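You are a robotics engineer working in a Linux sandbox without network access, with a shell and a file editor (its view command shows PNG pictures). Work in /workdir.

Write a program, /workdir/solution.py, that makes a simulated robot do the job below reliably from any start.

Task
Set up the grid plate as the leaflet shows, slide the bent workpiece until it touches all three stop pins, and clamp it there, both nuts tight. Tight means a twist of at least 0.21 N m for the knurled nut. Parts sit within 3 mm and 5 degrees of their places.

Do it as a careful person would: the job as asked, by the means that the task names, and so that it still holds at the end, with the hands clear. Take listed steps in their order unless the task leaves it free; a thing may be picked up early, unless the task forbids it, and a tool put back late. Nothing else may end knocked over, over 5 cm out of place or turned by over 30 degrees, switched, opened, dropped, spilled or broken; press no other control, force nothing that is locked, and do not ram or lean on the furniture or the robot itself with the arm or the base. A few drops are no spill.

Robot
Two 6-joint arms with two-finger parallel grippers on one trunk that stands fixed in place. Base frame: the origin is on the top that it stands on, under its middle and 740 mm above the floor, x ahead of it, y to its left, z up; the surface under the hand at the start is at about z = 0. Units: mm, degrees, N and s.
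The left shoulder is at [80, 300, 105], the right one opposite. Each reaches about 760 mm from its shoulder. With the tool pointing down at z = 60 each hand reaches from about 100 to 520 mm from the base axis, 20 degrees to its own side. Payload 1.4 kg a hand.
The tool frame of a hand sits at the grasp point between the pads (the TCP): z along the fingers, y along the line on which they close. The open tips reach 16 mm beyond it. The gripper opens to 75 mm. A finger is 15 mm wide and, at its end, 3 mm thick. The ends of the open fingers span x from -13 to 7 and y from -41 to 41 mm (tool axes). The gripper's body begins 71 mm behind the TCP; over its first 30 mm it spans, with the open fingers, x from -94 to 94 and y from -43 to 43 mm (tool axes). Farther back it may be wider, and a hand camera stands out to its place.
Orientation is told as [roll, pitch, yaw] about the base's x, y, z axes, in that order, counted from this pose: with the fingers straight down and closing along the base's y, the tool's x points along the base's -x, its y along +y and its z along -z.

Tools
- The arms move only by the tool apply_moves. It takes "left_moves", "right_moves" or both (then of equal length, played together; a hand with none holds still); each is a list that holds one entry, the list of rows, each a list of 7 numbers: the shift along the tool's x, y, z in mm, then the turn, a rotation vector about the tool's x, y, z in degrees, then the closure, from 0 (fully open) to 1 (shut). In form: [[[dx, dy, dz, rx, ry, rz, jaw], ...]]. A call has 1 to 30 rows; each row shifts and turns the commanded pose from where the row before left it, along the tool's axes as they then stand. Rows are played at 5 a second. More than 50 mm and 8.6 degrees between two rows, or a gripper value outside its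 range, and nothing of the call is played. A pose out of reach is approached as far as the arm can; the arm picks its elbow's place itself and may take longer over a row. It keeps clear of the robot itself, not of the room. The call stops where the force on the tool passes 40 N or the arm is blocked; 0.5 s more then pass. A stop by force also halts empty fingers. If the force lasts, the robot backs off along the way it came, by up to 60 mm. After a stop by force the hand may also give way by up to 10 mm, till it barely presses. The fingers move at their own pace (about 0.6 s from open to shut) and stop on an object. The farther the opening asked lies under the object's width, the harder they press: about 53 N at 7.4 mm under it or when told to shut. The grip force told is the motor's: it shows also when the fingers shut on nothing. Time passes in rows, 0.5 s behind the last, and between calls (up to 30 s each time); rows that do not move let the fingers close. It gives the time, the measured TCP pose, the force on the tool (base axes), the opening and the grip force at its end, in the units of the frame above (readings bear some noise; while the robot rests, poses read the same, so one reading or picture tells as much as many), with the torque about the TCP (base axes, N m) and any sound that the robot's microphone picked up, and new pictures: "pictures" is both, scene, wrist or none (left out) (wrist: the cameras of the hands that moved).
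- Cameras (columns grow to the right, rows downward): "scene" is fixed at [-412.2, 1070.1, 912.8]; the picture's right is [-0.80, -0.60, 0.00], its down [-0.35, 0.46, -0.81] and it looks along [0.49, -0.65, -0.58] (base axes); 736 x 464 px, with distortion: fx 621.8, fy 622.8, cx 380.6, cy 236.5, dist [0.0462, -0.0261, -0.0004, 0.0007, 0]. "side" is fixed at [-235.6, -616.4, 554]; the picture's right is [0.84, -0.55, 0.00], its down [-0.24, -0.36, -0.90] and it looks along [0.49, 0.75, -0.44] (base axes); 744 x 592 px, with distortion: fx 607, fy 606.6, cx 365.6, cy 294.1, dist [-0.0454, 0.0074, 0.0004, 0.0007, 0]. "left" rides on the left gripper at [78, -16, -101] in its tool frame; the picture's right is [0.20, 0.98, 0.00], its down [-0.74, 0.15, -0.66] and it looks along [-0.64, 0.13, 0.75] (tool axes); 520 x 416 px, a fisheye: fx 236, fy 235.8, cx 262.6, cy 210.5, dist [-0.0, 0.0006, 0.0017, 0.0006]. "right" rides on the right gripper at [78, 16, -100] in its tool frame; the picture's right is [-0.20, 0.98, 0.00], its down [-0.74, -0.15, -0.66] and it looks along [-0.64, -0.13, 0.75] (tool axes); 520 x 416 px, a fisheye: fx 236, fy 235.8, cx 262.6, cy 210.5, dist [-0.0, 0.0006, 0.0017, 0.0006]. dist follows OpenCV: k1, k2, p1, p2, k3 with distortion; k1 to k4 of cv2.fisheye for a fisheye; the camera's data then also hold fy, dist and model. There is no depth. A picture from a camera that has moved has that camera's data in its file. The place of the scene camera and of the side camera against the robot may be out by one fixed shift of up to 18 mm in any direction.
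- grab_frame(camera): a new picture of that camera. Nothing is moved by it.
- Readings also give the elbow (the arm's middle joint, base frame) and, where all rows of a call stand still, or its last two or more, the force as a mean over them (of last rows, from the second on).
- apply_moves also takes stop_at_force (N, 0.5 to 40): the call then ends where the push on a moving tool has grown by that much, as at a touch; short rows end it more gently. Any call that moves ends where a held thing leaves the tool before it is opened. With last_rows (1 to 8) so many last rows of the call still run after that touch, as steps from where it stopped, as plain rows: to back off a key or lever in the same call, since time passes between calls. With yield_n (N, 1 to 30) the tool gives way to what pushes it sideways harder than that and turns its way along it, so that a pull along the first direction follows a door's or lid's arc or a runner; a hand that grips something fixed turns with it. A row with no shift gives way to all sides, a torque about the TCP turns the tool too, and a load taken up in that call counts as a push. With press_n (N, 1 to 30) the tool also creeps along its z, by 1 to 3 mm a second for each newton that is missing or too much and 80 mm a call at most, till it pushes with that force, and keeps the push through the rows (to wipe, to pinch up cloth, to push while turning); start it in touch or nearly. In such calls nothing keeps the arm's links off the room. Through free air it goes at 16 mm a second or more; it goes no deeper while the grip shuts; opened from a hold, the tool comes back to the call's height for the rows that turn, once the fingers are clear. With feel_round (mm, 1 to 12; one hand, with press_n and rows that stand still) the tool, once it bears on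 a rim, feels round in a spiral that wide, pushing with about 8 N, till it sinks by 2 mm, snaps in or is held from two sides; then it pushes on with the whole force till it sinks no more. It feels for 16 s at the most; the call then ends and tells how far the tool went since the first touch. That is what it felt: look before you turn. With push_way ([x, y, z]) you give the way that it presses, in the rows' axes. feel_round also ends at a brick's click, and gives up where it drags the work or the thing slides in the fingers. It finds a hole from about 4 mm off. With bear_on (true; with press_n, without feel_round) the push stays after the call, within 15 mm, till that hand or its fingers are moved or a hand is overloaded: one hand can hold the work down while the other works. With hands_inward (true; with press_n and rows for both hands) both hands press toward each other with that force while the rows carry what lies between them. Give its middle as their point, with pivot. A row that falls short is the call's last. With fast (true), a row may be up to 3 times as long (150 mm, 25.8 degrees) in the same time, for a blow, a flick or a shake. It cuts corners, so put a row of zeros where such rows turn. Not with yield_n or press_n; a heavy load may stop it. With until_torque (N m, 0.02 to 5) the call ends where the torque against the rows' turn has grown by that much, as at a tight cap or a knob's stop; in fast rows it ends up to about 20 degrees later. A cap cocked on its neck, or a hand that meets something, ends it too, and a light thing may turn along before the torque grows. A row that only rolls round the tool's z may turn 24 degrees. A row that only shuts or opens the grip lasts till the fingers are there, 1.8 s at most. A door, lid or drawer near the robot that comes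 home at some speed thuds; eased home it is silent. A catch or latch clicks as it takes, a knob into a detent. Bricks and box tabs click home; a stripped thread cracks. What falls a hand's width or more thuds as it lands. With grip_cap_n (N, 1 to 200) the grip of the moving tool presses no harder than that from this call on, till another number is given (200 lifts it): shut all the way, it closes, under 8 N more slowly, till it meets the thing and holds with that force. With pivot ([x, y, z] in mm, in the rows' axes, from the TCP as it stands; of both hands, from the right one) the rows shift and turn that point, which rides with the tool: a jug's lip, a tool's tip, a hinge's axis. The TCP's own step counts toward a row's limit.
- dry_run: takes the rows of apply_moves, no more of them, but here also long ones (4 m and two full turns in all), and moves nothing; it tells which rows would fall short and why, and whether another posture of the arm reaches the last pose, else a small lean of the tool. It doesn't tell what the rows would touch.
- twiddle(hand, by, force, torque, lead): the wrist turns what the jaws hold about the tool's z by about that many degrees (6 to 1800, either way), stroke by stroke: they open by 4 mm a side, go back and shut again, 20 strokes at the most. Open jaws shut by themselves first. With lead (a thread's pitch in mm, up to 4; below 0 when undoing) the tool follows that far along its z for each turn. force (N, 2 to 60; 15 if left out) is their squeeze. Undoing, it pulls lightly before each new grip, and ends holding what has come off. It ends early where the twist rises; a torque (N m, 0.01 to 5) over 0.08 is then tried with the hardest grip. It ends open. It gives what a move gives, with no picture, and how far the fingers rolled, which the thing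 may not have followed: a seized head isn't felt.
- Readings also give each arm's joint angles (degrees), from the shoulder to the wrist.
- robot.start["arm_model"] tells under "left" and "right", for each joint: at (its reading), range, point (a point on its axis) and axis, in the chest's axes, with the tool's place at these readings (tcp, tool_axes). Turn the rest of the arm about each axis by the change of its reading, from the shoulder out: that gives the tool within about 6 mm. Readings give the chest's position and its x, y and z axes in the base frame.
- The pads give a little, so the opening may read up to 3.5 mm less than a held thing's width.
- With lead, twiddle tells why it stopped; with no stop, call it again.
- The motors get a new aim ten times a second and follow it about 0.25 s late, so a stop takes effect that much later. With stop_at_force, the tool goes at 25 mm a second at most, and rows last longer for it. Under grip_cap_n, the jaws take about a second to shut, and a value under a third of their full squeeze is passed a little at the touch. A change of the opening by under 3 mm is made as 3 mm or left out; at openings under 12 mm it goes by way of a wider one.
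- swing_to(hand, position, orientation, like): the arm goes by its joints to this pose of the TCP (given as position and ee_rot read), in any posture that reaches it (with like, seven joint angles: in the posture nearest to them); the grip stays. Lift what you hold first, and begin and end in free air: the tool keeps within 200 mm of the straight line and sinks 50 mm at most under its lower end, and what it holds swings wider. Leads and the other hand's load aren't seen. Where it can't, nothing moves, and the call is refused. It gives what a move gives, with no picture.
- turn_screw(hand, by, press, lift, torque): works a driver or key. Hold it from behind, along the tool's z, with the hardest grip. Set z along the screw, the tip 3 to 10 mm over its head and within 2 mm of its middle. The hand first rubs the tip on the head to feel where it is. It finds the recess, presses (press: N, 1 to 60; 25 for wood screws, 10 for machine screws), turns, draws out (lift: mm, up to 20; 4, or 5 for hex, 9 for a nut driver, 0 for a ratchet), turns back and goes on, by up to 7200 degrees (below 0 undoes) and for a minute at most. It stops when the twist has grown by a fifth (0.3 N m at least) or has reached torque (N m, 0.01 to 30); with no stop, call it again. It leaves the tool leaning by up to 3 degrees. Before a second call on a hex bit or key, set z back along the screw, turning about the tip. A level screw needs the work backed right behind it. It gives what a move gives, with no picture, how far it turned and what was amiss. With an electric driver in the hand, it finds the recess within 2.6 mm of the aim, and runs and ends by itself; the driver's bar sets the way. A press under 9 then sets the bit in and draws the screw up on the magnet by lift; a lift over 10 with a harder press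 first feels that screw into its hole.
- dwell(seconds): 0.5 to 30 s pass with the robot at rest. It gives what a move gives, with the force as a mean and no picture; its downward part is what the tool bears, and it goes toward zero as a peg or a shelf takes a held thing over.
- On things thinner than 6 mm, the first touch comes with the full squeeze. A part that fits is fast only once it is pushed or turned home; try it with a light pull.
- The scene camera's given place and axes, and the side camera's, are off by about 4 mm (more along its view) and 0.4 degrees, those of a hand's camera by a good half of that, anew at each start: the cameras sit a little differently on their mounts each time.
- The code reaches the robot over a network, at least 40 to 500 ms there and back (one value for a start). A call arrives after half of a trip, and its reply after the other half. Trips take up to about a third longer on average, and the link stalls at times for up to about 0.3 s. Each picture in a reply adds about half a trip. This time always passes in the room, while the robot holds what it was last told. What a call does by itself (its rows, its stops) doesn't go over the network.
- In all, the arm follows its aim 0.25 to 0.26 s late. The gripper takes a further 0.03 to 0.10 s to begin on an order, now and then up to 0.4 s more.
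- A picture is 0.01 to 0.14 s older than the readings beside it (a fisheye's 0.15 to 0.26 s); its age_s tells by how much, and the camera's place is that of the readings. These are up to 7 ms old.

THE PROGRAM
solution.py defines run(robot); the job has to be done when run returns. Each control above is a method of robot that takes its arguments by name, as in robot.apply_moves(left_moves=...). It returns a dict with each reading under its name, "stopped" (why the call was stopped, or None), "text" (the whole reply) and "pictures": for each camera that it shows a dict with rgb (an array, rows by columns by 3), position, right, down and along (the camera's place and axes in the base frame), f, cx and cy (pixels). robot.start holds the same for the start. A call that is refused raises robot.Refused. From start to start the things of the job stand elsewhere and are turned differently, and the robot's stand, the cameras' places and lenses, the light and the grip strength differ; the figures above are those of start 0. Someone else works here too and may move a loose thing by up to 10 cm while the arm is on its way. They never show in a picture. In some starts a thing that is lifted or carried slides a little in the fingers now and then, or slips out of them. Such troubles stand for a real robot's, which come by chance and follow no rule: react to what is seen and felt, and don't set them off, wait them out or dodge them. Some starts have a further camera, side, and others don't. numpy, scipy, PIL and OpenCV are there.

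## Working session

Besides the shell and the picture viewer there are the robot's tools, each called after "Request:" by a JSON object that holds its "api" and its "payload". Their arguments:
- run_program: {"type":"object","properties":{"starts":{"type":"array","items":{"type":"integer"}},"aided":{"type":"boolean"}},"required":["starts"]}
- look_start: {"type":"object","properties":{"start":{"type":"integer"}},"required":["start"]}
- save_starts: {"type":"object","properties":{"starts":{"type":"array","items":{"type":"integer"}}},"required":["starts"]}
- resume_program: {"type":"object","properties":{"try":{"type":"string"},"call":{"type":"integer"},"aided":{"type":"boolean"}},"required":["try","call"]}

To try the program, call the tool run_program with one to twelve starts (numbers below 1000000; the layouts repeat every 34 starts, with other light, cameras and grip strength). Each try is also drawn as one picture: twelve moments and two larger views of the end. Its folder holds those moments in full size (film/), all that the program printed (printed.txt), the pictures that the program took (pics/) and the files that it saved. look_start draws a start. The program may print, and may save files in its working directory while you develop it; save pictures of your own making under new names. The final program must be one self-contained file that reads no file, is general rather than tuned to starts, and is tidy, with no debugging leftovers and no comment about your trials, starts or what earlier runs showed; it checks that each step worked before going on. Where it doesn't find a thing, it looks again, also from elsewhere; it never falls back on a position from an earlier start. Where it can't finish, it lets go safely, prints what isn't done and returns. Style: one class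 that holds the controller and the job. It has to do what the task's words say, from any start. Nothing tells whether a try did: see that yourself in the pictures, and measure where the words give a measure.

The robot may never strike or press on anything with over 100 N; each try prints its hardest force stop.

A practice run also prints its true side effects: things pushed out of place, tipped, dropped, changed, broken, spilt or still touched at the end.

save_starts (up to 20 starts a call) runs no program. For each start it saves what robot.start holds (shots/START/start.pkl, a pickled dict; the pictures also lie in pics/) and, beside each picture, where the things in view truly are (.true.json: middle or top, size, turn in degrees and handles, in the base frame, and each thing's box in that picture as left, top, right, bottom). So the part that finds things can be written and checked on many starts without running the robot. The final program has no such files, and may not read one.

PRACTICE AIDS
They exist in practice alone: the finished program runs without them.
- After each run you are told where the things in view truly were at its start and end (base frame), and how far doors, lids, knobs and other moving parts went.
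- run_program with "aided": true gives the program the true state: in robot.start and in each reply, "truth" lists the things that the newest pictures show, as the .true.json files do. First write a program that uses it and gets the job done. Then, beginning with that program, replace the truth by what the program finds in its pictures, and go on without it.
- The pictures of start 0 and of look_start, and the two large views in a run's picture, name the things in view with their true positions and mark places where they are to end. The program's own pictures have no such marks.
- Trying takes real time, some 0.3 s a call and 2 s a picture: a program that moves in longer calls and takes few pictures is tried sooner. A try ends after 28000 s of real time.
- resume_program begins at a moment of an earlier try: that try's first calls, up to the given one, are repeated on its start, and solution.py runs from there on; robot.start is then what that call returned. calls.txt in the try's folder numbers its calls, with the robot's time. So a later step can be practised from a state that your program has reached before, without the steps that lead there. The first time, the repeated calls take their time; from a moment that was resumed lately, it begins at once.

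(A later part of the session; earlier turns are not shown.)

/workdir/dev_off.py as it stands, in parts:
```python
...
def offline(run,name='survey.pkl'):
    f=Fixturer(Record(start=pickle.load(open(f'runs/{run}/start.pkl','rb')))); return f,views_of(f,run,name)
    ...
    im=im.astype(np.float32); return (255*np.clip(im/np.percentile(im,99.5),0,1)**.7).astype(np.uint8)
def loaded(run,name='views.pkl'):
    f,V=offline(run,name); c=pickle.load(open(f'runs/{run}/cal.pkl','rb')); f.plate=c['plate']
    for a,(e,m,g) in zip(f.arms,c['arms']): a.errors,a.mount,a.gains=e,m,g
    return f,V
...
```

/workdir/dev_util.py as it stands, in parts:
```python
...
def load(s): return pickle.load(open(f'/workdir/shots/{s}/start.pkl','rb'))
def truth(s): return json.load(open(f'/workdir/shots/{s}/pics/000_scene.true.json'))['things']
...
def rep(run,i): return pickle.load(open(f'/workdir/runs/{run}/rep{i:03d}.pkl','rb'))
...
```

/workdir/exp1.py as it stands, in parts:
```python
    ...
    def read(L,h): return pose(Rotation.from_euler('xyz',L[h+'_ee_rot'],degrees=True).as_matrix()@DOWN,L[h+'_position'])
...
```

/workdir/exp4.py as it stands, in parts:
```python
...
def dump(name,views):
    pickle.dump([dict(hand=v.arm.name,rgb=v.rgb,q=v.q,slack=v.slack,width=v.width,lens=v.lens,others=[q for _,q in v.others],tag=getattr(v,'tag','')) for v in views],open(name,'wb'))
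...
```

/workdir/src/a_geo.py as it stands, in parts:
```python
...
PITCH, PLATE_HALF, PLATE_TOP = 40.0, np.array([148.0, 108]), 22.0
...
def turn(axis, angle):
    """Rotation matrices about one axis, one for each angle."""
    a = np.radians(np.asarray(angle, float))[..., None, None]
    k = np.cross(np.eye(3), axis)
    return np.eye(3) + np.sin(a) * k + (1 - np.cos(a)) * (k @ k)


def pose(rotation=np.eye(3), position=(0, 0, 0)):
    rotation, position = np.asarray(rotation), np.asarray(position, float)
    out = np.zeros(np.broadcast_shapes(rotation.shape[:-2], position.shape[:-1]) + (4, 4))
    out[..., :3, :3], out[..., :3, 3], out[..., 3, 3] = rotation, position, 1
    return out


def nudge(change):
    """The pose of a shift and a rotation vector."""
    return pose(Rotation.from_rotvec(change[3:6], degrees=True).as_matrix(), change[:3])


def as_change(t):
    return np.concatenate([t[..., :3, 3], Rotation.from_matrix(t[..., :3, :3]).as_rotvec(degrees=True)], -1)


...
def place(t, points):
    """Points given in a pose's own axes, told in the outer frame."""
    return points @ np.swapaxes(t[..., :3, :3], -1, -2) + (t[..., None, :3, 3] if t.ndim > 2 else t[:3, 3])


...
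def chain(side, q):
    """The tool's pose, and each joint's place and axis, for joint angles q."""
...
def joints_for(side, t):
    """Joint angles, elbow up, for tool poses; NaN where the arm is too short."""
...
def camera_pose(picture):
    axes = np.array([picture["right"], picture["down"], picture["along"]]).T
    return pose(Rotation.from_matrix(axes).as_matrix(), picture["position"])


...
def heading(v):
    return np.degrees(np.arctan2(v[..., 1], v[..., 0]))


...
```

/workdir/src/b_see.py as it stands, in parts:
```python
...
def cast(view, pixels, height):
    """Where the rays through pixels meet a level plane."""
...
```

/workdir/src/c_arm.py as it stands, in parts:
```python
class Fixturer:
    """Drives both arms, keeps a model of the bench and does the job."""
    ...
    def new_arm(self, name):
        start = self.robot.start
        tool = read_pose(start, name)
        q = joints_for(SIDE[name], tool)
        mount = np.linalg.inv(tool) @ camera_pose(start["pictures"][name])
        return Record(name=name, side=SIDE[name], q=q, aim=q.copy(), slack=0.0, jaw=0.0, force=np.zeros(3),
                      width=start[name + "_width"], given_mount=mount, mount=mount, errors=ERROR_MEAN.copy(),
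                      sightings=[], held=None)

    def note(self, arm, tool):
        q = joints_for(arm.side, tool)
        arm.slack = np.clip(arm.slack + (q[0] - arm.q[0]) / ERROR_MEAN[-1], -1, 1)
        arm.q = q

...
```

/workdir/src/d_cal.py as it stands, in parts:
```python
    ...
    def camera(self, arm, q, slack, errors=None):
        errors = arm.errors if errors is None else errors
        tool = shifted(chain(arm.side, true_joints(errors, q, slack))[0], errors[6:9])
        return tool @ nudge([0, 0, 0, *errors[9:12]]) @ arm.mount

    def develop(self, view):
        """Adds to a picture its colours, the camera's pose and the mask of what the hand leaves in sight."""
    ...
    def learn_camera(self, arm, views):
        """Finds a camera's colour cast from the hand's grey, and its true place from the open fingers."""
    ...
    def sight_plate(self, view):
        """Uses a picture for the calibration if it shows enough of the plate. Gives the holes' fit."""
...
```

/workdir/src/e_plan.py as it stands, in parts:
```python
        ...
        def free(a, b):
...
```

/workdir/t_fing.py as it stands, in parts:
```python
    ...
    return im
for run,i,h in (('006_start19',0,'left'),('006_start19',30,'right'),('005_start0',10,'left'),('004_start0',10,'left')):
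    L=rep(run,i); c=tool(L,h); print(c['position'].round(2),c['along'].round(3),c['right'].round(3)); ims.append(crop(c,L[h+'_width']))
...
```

View /workdir/tmp/a.png

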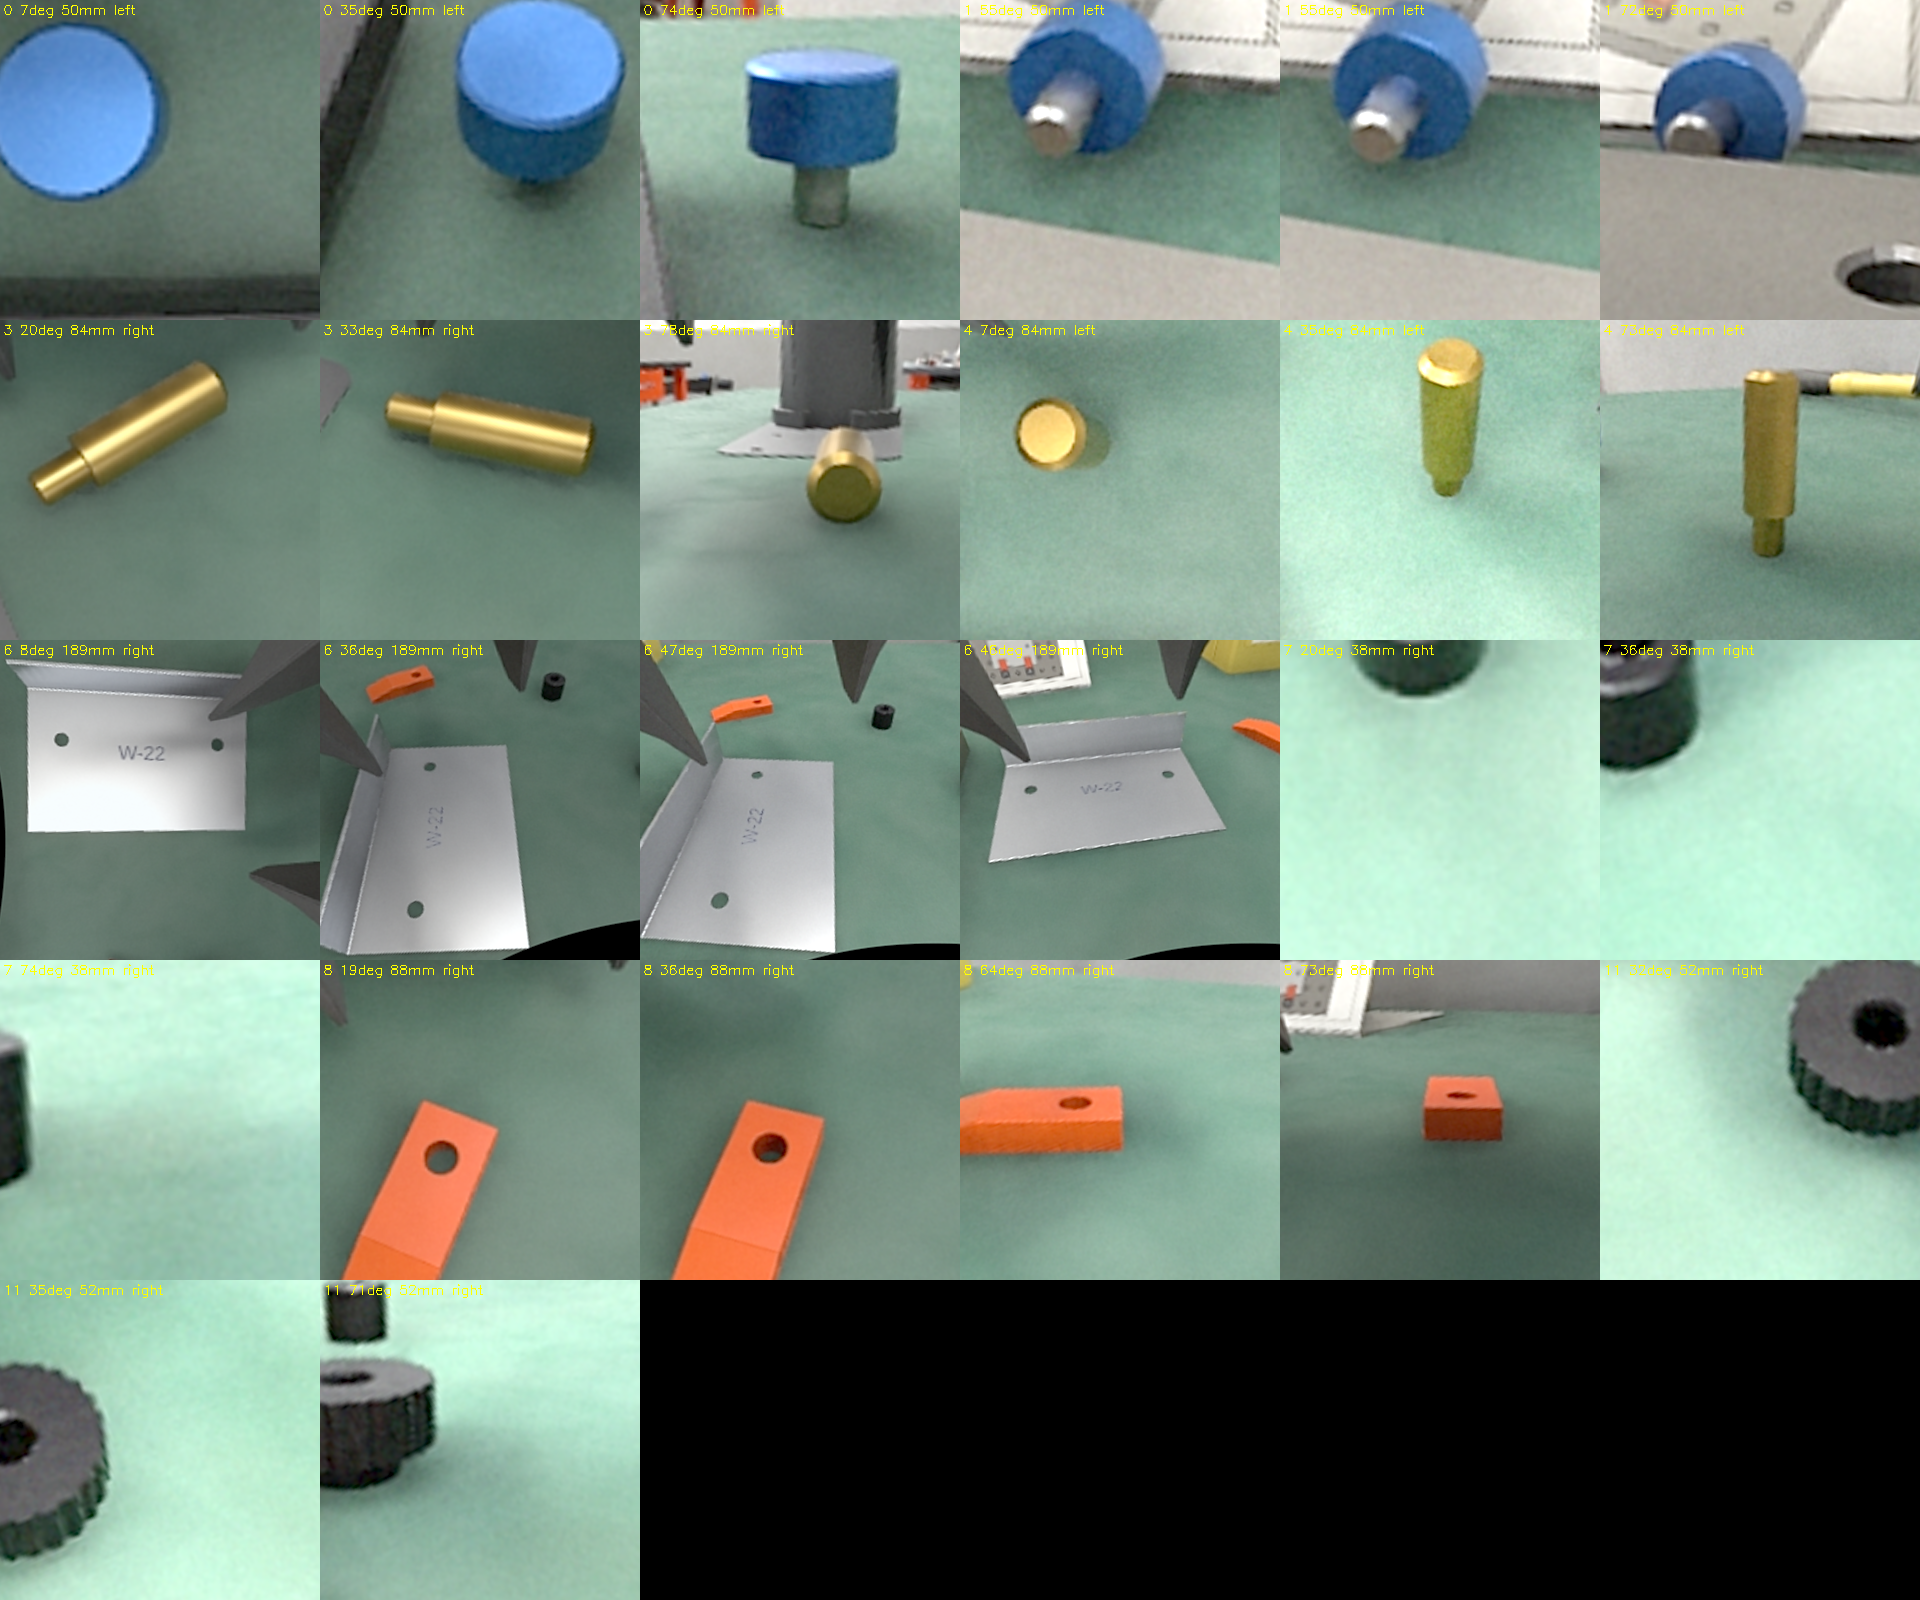

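View /workdir/tmp/b.png

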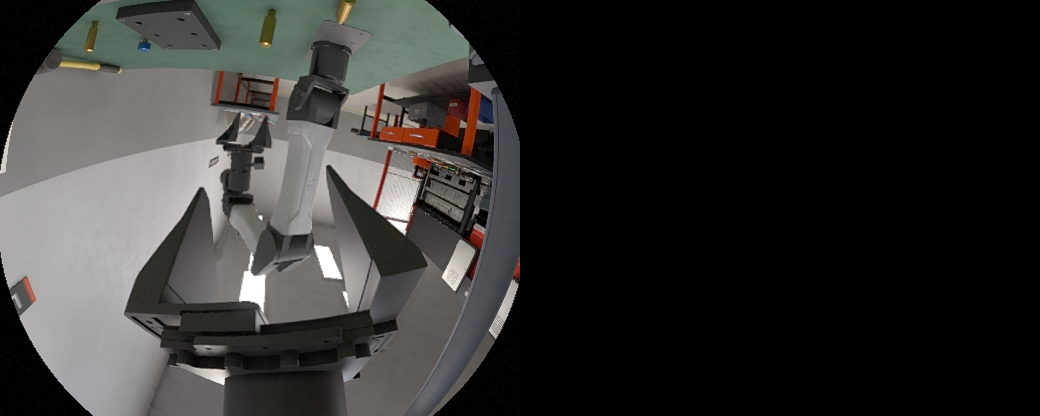

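```bash
cd /workdir && cat > t_chk.py <<'EOF'
exec(open('dev_off.py').read())
def check(f,V,s):
    T=truth(s)
    for a in f.arms: print('  ',a.errors)
    for t in T:
        if t['name'] not in ('rest pad','clamp strap','knurled nut','spacer sleeve') or t['tilt']: continue
        out={}
        c=np.array(t['centre'])+[0,0,7*(t['name']=='rest pad')]
        for v in V:
            m=(~v.mat&v.free).astype(np.uint8); n,lab,st,cen=cv2.connectedComponentsWithStats(m)
            P=cast(v,cen,c[2]); d=np.linalg.norm(P-c,axis=1)+99*((st[:,4]<40)|(st[:,4]>4000)); i=d.argmin()
            if d[i]<35 and np.linalg.norm(v.camera[:3,3]-c)<450 and v.free[cv2.dilate((lab==i).astype(np.uint8),np.ones((3,3)))>0].all(): out.setdefault(v.arm.name[0],[]).append((P[i]-c)[:2])
        print('  ',t['name'][:9],t['centre'][:2],{k:(np.median(o,0).round(1).tolist(),len(o),np.std(o,0).max().round(1).item()) for k,o in out.items()})
f,V=loaded('011_start29'); [f.develop(v) for v in V]; print(f.plate[:3,3],heading(f.plate[:3,0])); check(f,V,29)
for s in (0,12,25):
    f,V=offline(f'009_start{s}')
    for a in f.arms: f.learn_camera(a,[v for v in V if v.arm is a])
    left=[f.develop(v) for v in V]
    for _ in range(2): left=[v for v in left if not f.sight_plate(v)]
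    [f.develop(v) for v in V]; print(s,f.plate[:3,3],heading(f.plate[:3,0])); check(f,V,s)
EOF
python3 t_chk.py
```

```text
[329.47 -12.37  22.  ] -88.22552604376324
   [ 1.55  0.19  0.55 -2.77  0.72  1.6   0.39  1.67  3.83  0.19 -0.37 -0.    0.24]
   [ 1.34  0.12  0.18 -6.54  0.3  -1.73 -0.39 -1.67  3.56  0.15 -0.33  0.07  0.13]
   rest pad [411.0, 327.0] {'l': ([7.2, 11.2], 10, 3.7), 'r': ([10.1, 12.7], 1, 0.0)}
   rest pad [124.0, -30.0] {'r': ([17.2, 3.0], 4, 2.3), 'l': ([17.6, -0.9], 2, 0.4)}
   spacer sl [244.0, -398.0] {'r': ([29.8, 2.8], 12, 4.7)}
   clamp str [380.0, -419.0] {'r': ([24.1, 7.5], 10, 6.9)}
   spacer sl [445.0, -69.0] {'l': ([21.5, 9.5], 2, 0.4), 'r': ([21.3, 14.3], 1, 0.0)}
   clamp str [181.0, -242.0] {'r': ([26.4, 2.5], 3, 1.3), 'l': ([24.5, 1.3], 1, 0.0)}
   knurled n [186.0, -300.0] {'r': ([24.3, 3.1], 9, 4.0), 'l': ([29.0, -3.9], 1, 0.0)}
   knurled n [82.0, -93.0] {'l': ([18.2, -6.8], 1, 0.0), 'r': ([20.4, -3.1], 2, 4.6)}
0 [269.55 171.97  22.  ] -91.79164114936243
   [-1.04 -0.17 -0.01 -3.35 -1.2   3.18 -0.53  2.35 -0.06 -0.55 -0.34 -0.2   0.25]
   [-3.11 -0.35  0.55  1.    1.74  0.36  0.53 -2.35  0.61  0.48  0.04 -0.01  0.21]
   rest pad [460.0, 477.0] {'l': ([17.4, -14.4], 2, 1.2)}
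   rest pad [392.0, 191.0] {'l': ([9.7, -10.9], 3, 1.5)}
   rest pad [393.0, 279.0] {'l': ([12.4, -10.9], 4, 0.9)}
   spacer sl [84.0, 55.0] {'l': ([2.0, -6.1], 1, 0.0), 'r': ([1.9, 3.6], 1, 0.0)}
   clamp str [328.0, -189.0] {'r': ([-0.5, -11.8], 3, 2.1)}
   spacer sl [101.0, 182.0] {'l': ([4.2, -3.5], 1, 0.0)}
   clamp str [177.0, -117.0] {'r': ([0.4, -5.9], 2, 0.9), 'l': ([-1.6, -8.7], 1, 0.0)}
   knurled n [303.0, -60.0] {'l': ([1.3, -15.7], 2, 1.8), 'r': ([2.5, -7.8], 2, 0.7)}
   knurled n [56.0, 130.0] {'l': ([4.5, -3.0], 1, 0.0), 'r': ([3.4, 6.0], 1, 0.0)}
12 [317.77 169.07  22.  ] -92.01604848343442
   [-1.23 -0.4   0.31 -3.09 -1.33  1.82 -0.53  1.5   0.48 -0.47 -0.41 -0.14  0.26]
   [-2.93 -0.07  1.03  1.88 -0.65  0.81  0.53 -1.5   1.3   0.7  -0.15  0.02  0.23]
   rest pad [270.0, 220.0] {}
   rest pad [166.0, 338.0] {'l': ([13.6, -4.9], 1, 0.0)}
   rest pad [283.0, 624.0] {'l': ([23.0, -9.7], 2, 1.6)}
   spacer sl [340.0, -151.0] {'r': ([-4.4, -12.5], 3, 1.8)}
   clamp str [100.0, 39.0] {'l': ([1.1, -4.9], 2, 0.2), 'r': ([0.8, -1.9], 1, 0.0)}
   spacer sl [472.0, 237.0] {'l': ([12.4, -18.1], 1, 0.0)}
   clamp str [182.0, -274.0] {'r': ([-10.3, -2.8], 1, 0.0)}
   knurled n [196.0, -49.0] {'l': ([-3.0, -13.1], 2, 1.5), 'r': ([-3.0, -3.9], 2, 1.4)}
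   knurled n [102.0, -76.0] {'r': ([-6.4, -1.4], 2, 1.8), 'l': ([-4.9, -10.4], 1, 0.0)}
25 [ 309.38 -215.09   22.  ] -89.33668524732477
   [ 0.84 -1.05  1.04  0.98  2.03 -1.7   0.14 -0.    0.39 -0.07 -0.22  0.02  0.25]
   [ 0.17  0.65 -0.61  0.44  0.78 -0.57 -0.14  0.    0.82  0.21 -0.44  0.02  0.22]
   rest pad [137.0, -1.0] {'l': ([-3.5, 2.6], 2, 1.0), 'r': ([-6.3, 7.4], 2, 0.7)}
   rest pad [133.0, 89.0] {'l': ([-4.9, 3.1], 2, 1.2), 'r': ([-7.8, 10.0], 1, 0.0)}
   rest pad [458.0, -63.0] {'l': ([-1.4, 6.1], 1, 0.0), 'r': ([-3.7, 7.5], 2, 1.9)}
   spacer sl [172.0, -663.0] {'r': ([4.1, -1.2], 2, 1.1)}
   clamp str [372.0, -643.0] {'r': ([4.4, 6.6], 1, 0.0)}
   spacer sl [487.0, -324.0] {'r': ([1.1, 6.5], 2, 0.4)}
   clamp str [303.0, -657.0] {'r': ([5.8, 3.4], 1, 0.0)}
   knurled n [249.0, -412.0] {'r': ([1.4, 3.1], 3, 1.3)}
   knurled n [173.0, -516.0] {'r': ([2.2, 0.1], 1, 0.0)}
```

```bash
cd /workdir && cat > t_model3.py <<'EOF'
exec(open('dev_off.py').read())
from dev_util import rep,load
def data19():
    f=Fixturer(Record(start=load(19))); V=[]
    for i in range(52):
        a=f.arms[i>=26]; L=rep('006_start19',i); c=L['pictures'][a.name]; f.note(a,camera_pose(c)@np.linalg.inv(a.given_mount))
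        V.append(Record(arm=a,rgb=c['rgb'],q=a.q,slack=a.slack,width=75.,lens=(c['f'],c['fy'],c['cx'],c['cy'],*c['dist'])))
    return f,V
sets={}
for name,(f,V),P in (('19',data19(),(310,80)),('29',offline('011_start29','views.pkl'),(310,-20)),('0',offline('009_start0'),(260,180)),('12',offline('009_start12'),(310,180)),('25',offline('009_start25'),(310,-220))):
    for a in f.arms: f.learn_camera(a,[v for v in V if v.arm is a])
    left=[f.develop(v) for v in V]
    for _ in range(2): left=[v for v in left if not f.sight_plate(v)]
    sets[name]=(P,[(a.side,a.mount,[np.array([getattr(s,k) for s in a.sightings]) for k in ('q','slack','pivot','camera','weight')]) for a in f.arms])
pickle.dump(sets,open('tmp/sets.pkl','wb'))
EOF
python3 t_model3.py; cat > t_model4.py <<'EOF'
exec(open('dev_off.py').read())
sets=pickle.load(open('tmp/sets.pkl','rb'))
def fit(P,side,mount,S,spread,label):
    q,slack,pivot,camera,weight=S; holes=pose(turn(Z,-90),[*P,PLATE_TOP-.8])@pivot
    def res(x,raw=False):
        B=pose(position=(60,300*side,0)); qq=q+x[:6]+x[15:21]*(q-q.mean(0))/100; qq[:,0]-=x[12]*slack
        T=B@nudge([*x[6:9],x[13],x[14],0])@np.linalg.inv(B)@chain(side,qq)[0]@nudge([*x[21:24],*x[9:12]])@mount
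        e=as_change(np.linalg.inv(holes)@T@np.linalg.inv(camera)@pivot)
        if raw: return e,(T@np.linalg.inv(mount))[:,:3,3]-chain(side,q)[0][:,:3,3]
        return np.r_[np.einsum('nij,nj->ni',weight,e).ravel(),(x-mean)/spread]
    mean=np.zeros(24); mean[12]=.2; r=least_squares(res,mean); e,d=res(r.x,True)
    print(label,side,len(q),'rms',e.std(0),'cost %.0f'%(2*r.cost),'\n     jo',r.x[:6],'base',r.x[6:9].round(1),'tilt',r.x[13:15],'cam',r.x[9:12],'dtcp',d.mean(0).round(0),*(['sc',r.x[15:21]] if spread[15]>.1 else []),*(['tl',r.x[21:]] if spread[21]>.1 else []))
for k,(P,A) in sets.items():
    for side,mount,S in A:
        for label,tilt,sc,tl in (('base',1e-3,1e-3,1e-3),('tilt',2,1e-3,1e-3),('all',2,2,5))[:3 if k=='19' else 2 if k=='29' else 1]:
            fit(P,side,mount,S,np.array([3]*6+[30]*3+[.3]*3+[.08]+[tilt]*2+[sc]*6+[tl]*3),k+' '+label)
EOF
python3 t_model4.py
```

```text
19 base 1 26 rms [1.06 1.04 0.81 0.27 0.19 0.1 ] cost 164 
     jo [-0.15  0.53 -0.58  2.02  1.86 -2.46] base [ 4.4 -3.6 -1.3] tilt [ 0. -0.] cam [-0.07 -0.17  0.21] dtcp [ 4.  4. -1.]
19 tilt 1 26 rms [0.86 0.94 0.48 0.26 0.18 0.1 ] cost 117 
     jo [-0.06  1.48 -0.26  1.84  1.2  -2.73] base [ 7.9 -3.3 -1. ] tilt [-0.13 -1.28] cam [-0.14 -0.26  0.03] dtcp [ 4.  4. -1.]
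19 all 1 26 rms [0.46 0.42 0.54 0.22 0.15 0.09] cost 59 
     jo [-0.09  1.5  -1.28  2.96  1.2  -2.7 ] base [ 8.3 -3.  -8.6] tilt [-0.27 -1.43] cam [-0.13 -0.13  0.03] dtcp [ 4.  4. -1.] sc [-0.65  0.28  0.22 -0.95 -1.04 -0.08] tl [-1.15 -0.09 -2.26]
19 base -1 26 rms [0.78 1.29 1.05 0.22 0.21 0.14] cost 202 
     jo [ 0.72  0.39  0.39  3.82 -2.18 -0.56] base [14.8 -0.3  0.1] tilt [-0. -0.] cam [-0.04 -0.01 -1.  ] dtcp [  6. -15.  -5.]
19 tilt -1 26 rms [0.82 1.11 0.67 0.23 0.19 0.12] cost 142 
     jo [ 0.73 -0.11  0.5   3.76 -1.43 -0.33] base [17.5 -2.9  0.2] tilt [-0.82 -0.52] cam [ 0.01  0.03 -0.64] dtcp [  6. -15.  -5.]
19 all -1 26 rms [0.42 0.38 0.52 0.16 0.16 0.09] cost 52 
     jo [ 0.6   0.02 -0.3   5.08 -1.51  0.47] base [18.6  0.3 -9.2] tilt [-0.15 -0.74] cam [ 0.1   0.11 -0.01] dtcp [  6. -15.  -5.] sc [ 0.15  0.3  -0.19 -1.   -1.17 -0.05] tl [-1.69  0.92 -2.33]
29 base 1 9 rms [0.86 0.64 0.78 0.15 0.12 0.1 ] cost 86 
     jo [-0.21  0.17  0.84 -3.06  0.72  1.56] base [-9.2  2.1  5.1] tilt [ 0. -0.] cam [ 0.18 -0.36 -0.01] dtcp [-4.  2.  3.]
29 tilt 1 9 rms [0.82 0.54 0.46 0.17 0.13 0.1 ] cost 23 
     jo [-0.22  0.31  0.73 -2.99  0.71  1.67] base [-9.1  2.3  2.3] tilt [ 0.15 -0.78] cam [ 0.16 -0.41  0.03] dtcp [-6.  2.  2.]
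29 base -1 11 rms [1.98 1.97 1.27 0.42 0.27 0.23] cost 138 
     jo [-0.43  0.19  0.04 -6.4   0.29 -1.67] base [-28.5  -1.    3. ] tilt [-0. -0.] cam [ 0.14 -0.33  0.14] dtcp [-13.  -0.   9.]
29 tilt -1 11 rms [2.04 1.91 1.29 0.41 0.26 0.23] cost 122 
     jo [-0.44  0.26 -0.05 -6.35  0.33 -1.76] base [-28.6  -1.3   2.3] tilt [-0.23 -0.3 ] cam [ 0.16 -0.33  0.09] dtcp [-14.   0.   9.]
0 base 1 5 rms [1.27 0.52 0.76 0.07 0.4  0.14] cost 53 
     jo [ 0.69 -0.23  0.21 -3.53 -1.22  3.2 ] base [-14.    4.2   0.7] tilt [-0. -0.] cam [-0.53 -0.34 -0.22] dtcp [-5.  8.  5.]
0 base -1 4 rms [0.62 0.78 1.18 0.22 0.18 0.18] cost 36 
     jo [-1.25 -0.51  1.61  0.11  1.7   0.35] base [ 6.5 -0.9  5.1] tilt [ 0. -0.] cam [ 0.44  0.04 -0.01] dtcp [ 3. -1.  3.]
12 base 1 5 rms [1.   0.75 0.86 0.16 0.38 0.03] cost 37 
     jo [ 0.75 -0.47  1.36 -4.03 -1.31  1.81] base [-12.7   3.4   5. ] tilt [ 0. -0.] cam [-0.43 -0.4  -0.13] dtcp [-6.  7.  5.]
12 base -1 4 rms [2.44 1.18 1.53 0.18 0.27 0.17] cost 65 
     jo [-0.88 -0.31  3.5  -0.23 -0.76  0.91] base [10.6  0.4 12. ] tilt [-0. -0.] cam [ 0.6  -0.09  0.04] dtcp [ 3. -0. -6.]
25 base 1 2 rms [0.08 0.55 0.   0.13 0.04 0.08] cost 4 
     jo [ 0.36 -1.46  1.95  0.64  2.08 -1.95] base [ 8.6 -3.   3.6] tilt [ 0. -0.] cam [-0.06 -0.17  0.02] dtcp [-1.  3. -6.]
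25 base -1 5 rms [1.17 0.95 0.7  0.48 0.4  0.14] cost 45 
     jo [-0.54  0.54  0.22 -0.28  0.83 -0.52] base [-0.3 -2.2  4.1] tilt [-0. -0.] cam [ 0.22 -0.44  0.02] dtcp [ 1. -4.  2.]
```

```bash
cd /workdir && cat > t_model5.py <<'EOF'
exec(open('dev_off.py').read())
sets=pickle.load(open('tmp/sets.pkl','rb'))
def torques(side,q):
    T,P,A=chain(side,q); hand=place(T,np.array([[-35,0,-90.]]))[:,0]
    C=[(hand,.9,6),(P[:,4],.5,4),((P[:,2]+P[:,3])/2,1.0,3),((P[:,1]+P[:,2])/2,1.4,2)]
    return sum(m*9.81e-3*np.einsum('njk,njk->nj',A,np.cross(c[:,None]-P,-Z))*(np.arange(6)<n) for c,m,n in C)
def fit(P,side,mount,S,label,form,**on):
    q,slack,pivot,camera,weight=S; holes=pose(turn(Z,-90),[*P,PLATE_TOP-.8])@pivot; tau=torques(side,q); T0=chain(side,q)[0]
    spread=np.array([3]*6+[30]*3+[.3]*3+[.08]+[on.get('tilt',1e-3)]*2+[on.get('g',1e-3)*k for k in (1e-3,.3,.3,1,1,2)]+[on.get('tl',1e-3)]*3+[on.get('s',1e-3)]*6+[on.get('bl',1e-3)]*3+[on.get('f',1e-3)])
    def res(x,raw=False):
        B=pose(position=(60,300*side,0)); Sh=B@nudge([*x[6:9],x[13],x[14],0])@np.linalg.inv(B)
        qq=(q if form==1 else joints_for(side,Sh@T0))+x[:6]+x[15:21]*tau+x[24:30]*(q-q.mean(0))/100; qq[:,0]-=x[12]*slack; qq[:,3:]+=x[30:33]*np.tanh(tau[:,3:]/[.15,.15,.05])
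        T=(Sh if form==1 else np.eye(4))@chain(side,qq)[0]@nudge([*x[21:24],*x[9:12]])@mount
        c=np.linalg.inv(camera)@pivot; c[:,:3,3]*=1+x[33]/100
        e=as_change(np.linalg.inv(holes)@T@c)
        if raw: return e,(T@np.linalg.inv(mount))[:,:3,3]-T0[:,:3,3]
        return np.r_[np.einsum('nij,nj->ni',weight,e).ravel(),(x-mean)/spread]
    mean=np.zeros(34); mean[12]=.2; r=least_squares(res,mean); e,d=res(r.x,True); x=r.x
    print(f'{label} {side:2d} M{form} {str(list(on)):22s} cost {2*r.cost:4.0f}',e.std(0),'base',x[6:9].round(0),*[f'{k} {v}' for k,v in (('g',x[16:21]),('tl',x[21:24]),('s',x[24:30]),('bl',x[30:33]),('tilt',x[13:15]),('f',x[33:])) if k in on])
for k in ('19','29'):
    P,A=sets[k]
    for side,mount,S in A:
        for form,on in ((1,{}),(2,{}),(1,dict(g=1)),(2,dict(g=1)),(1,dict(g=1,bl=.3)),(1,dict(g=1,s=1)),(1,dict(g=1,tl=5)),(1,dict(g=1,tilt=1)),(1,dict(g=1,f=2))):
            fit(P,side,mount,S,k,form,**on)
EOF
python3 t_model5.py
```

```text
19  1 M1 []                     cost  164 [1.06 1.04 0.81 0.27 0.19 0.1 ] base [ 4. -4. -1.]
19  1 M2 []                     cost  165 [1.06 1.04 0.82 0.27 0.19 0.1 ] base [ 4. -4. -1.]
19  1 M1 ['g']                  cost  129 [0.81 0.76 0.79 0.3  0.18 0.1 ] base [ 5. -5. -3.] g [ 0.06 -0.09  0.83  1.1  -0.3 ]
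19  1 M2 ['g']                  cost  130 [0.81 0.76 0.79 0.3  0.18 0.1 ] base [ 5. -5. -3.] g [ 0.06 -0.09  0.84  1.07 -0.31]
19  1 M1 ['g', 'bl']            cost  123 [0.79 0.68 0.81 0.3  0.18 0.1 ] base [ 6. -4. -2.] g [ 0.06 -0.1  -0.26  0.89 -0.14] bl [ 0.3   0.07 -0.06]
19  1 M1 ['g', 's']             cost  124 [0.77 0.76 0.77 0.29 0.18 0.09] base [ 5. -4. -4.] g [ 0.04 -0.09  0.7   1.01 -0.88] s [-0.37  0.16  0.07 -0.33 -0.18 -0.16]
19  1 M1 ['g', 'tl']            cost  111 [0.73 0.53 0.84 0.3  0.16 0.1 ] base [ 6. -5. -7.] g [ 0.08 -0.08  0.47  0.16 -0.44] tl [-1.06 -0.35 -3.73]
19  1 M1 ['g', 'tilt']          cost   78 [0.57 0.6  0.5  0.25 0.17 0.09] base [ 8. -4. -2.] g [-0.01 -0.12  0.8   1.33 -0.14] tilt [-0.29 -1.53]
19  1 M1 ['g', 'f']             cost  115 [0.61 0.68 0.89 0.29 0.17 0.1 ] base [ 5. -4.  0.] g [ 0.06 -0.05  0.77  1.   -0.42] f [0.75]
19 -1 M1 []                     cost  202 [0.78 1.29 1.05 0.22 0.21 0.14] base [15. -0.  0.]
19 -1 M2 []                     cost  193 [0.77 1.22 1.01 0.22 0.21 0.15] base [15. -0. -0.]
19 -1 M1 ['g']                  cost  128 [0.59 0.87 0.89 0.18 0.17 0.13] base [14. -0. -2.] g [ 0.02  0.2   0.5   1.3  -0.51]
19 -1 M2 ['g']                  cost  125 [0.58 0.85 0.86 0.19 0.16 0.14] base [15.  0. -3.] g [ 0.03  0.19  0.5   1.21 -0.96]
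19 -1 M1 ['g', 'bl']            cost  126 [0.59 0.86 0.88 0.18 0.18 0.13] base [15.  0. -3.] g [ 0.02  0.19  0.61  0.43 -0.22] bl [-0.06  0.21 -0.06]
19 -1 M1 ['g', 's']             cost  125 [0.65 0.8  0.85 0.18 0.17 0.13] base [15.  0. -3.] g [ 0.    0.21  0.57  1.82 -0.25] s [0.16 0.45 0.27 0.29 0.68 0.03]
19 -1 M1 ['g', 'tl']            cost   84 [0.59 0.54 0.73 0.16 0.16 0.12] base [15.  1. -6.] g [ 0.04  0.21  0.34  1.   -0.73] tl [-1.47  1.34 -1.65]
19 -1 M1 ['g', 'tilt']          cost   81 [0.4  0.77 0.6  0.17 0.17 0.1 ] base [18. -1. -2.] g [0.   0.04 0.53 1.58 0.98] tilt [ 0.1  -0.99]
19 -1 M1 ['g', 'f']             cost  121 [0.52 0.8  0.92 0.17 0.17 0.12] base [14. -0. -1.] g [ 0.03  0.26  0.48  1.39 -0.67] f [0.56]
29  1 M1 []                     cost   86 [0.86 0.64 0.78 0.15 0.12 0.1 ] base [-9.  2.  5.]
29  1 M2 []                     cost   94 [0.79 0.58 0.83 0.14 0.12 0.09] base [-9.  2.  6.]
29  1 M1 ['g']                  cost   82 [0.83 0.51 0.86 0.11 0.1  0.08] base [-9.  2.  5.] g [ 0.03  0.22 -0.04  0.39  0.05]
29  1 M2 ['g']                  cost   90 [0.77 0.46 0.92 0.11 0.1  0.08] base [-8.  2.  6.] g [ 0.03  0.2  -0.02  0.36  0.23]
29  1 M1 ['g', 'bl']            cost   81 [0.79 0.41 0.88 0.13 0.09 0.06] base [-9.  2.  6.] g [ 0.02  0.18 -0.16  0.42  0.16] bl [ 0.18  0.01 -0.03]
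29  1 M1 ['g', 's']             cost   80 [0.69 0.68 0.85 0.12 0.1  0.07] base [-9.  2.  4.] g [ 0.05  0.17  0.11  0.43 -0.05] s [ 0.08  0.26  0.54  0.51  0.09 -0.01]
29  1 M1 ['g', 'tl']            cost   68 [1.47 0.39 1.2  0.17 0.08 0.09] base [-7.  1. -2.] g [ 0.03  0.06 -0.11 -0.21  0.22] tl [-0.48 -0.19 -4.23]
29  1 M1 ['g', 'tilt']          cost   12 [0.85 0.45 0.38 0.13 0.11 0.06] base [-8.  2.  1.] g [ 0.04  0.05  0.35  0.81 -0.31] tilt [-0.   -0.87]
29  1 M1 ['g', 'f']             cost   79 [1.25 0.27 1.08 0.09 0.09 0.07] base [-10.   3.   6.] g [ 0.01  0.23 -0.03  0.39  0.13] f [0.54]
29 -1 M1 []                     cost  138 [1.98 1.97 1.27 0.42 0.27 0.23] base [-29.  -1.   3.]
29 -1 M2 []                     cost  184 [1.87 1.75 1.06 0.53 0.23 0.21] base [-24.  -2.   5.]
29 -1 M1 ['g']                  cost  105 [1.68 1.54 1.03 0.46 0.21 0.21] base [-28.  -0.   3.] g [ 0.03  0.28  0.27  0.83 -0.66]
29 -1 M2 ['g']                  cost  166 [1.51 1.37 1.08 0.55 0.21 0.2 ] base [-24.  -1.   5.] g [ 0.06  0.23  0.16  0.65 -0.83]
29 -1 M1 ['g', 'bl']            cost   96 [1.64 1.41 0.97 0.42 0.23 0.22] base [-28.  -0.   5.] g [ 0.03  0.31 -0.15  0.52 -0.05] bl [ 0.32  0.21 -0.08]
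29 -1 M1 ['g', 's']             cost   81 [1.68 1.13 1.   0.4  0.21 0.24] base [-29.  -1.   2.] g [ 0.01  0.29  0.49  0.74 -2.12] s [-0.41  0.24  0.21  0.74 -0.07 -0.14]
29 -1 M1 ['g', 'tl']            cost   58 [0.77 0.96 0.71 0.43 0.32 0.2 ] base [-26.   1.  -6.] g [ 0.03  0.1  -0.07 -0.32 -0.53] tl [-0.87  0.01 -6.42]
29 -1 M1 ['g', 'tilt']          cost   86 [1.6  1.44 1.16 0.47 0.2  0.21] base [-28.  -0.   0.] g [ 0.05  0.22  0.46  1.08 -0.34] tilt [ 0.05 -0.46]
29 -1 M1 ['g', 'f']             cost   90 [0.97 1.15 0.93 0.43 0.22 0.2 ] base [-30.  -2.   5.] g [-0.01  0.18  0.33  0.81 -0.44] f [1.]
```

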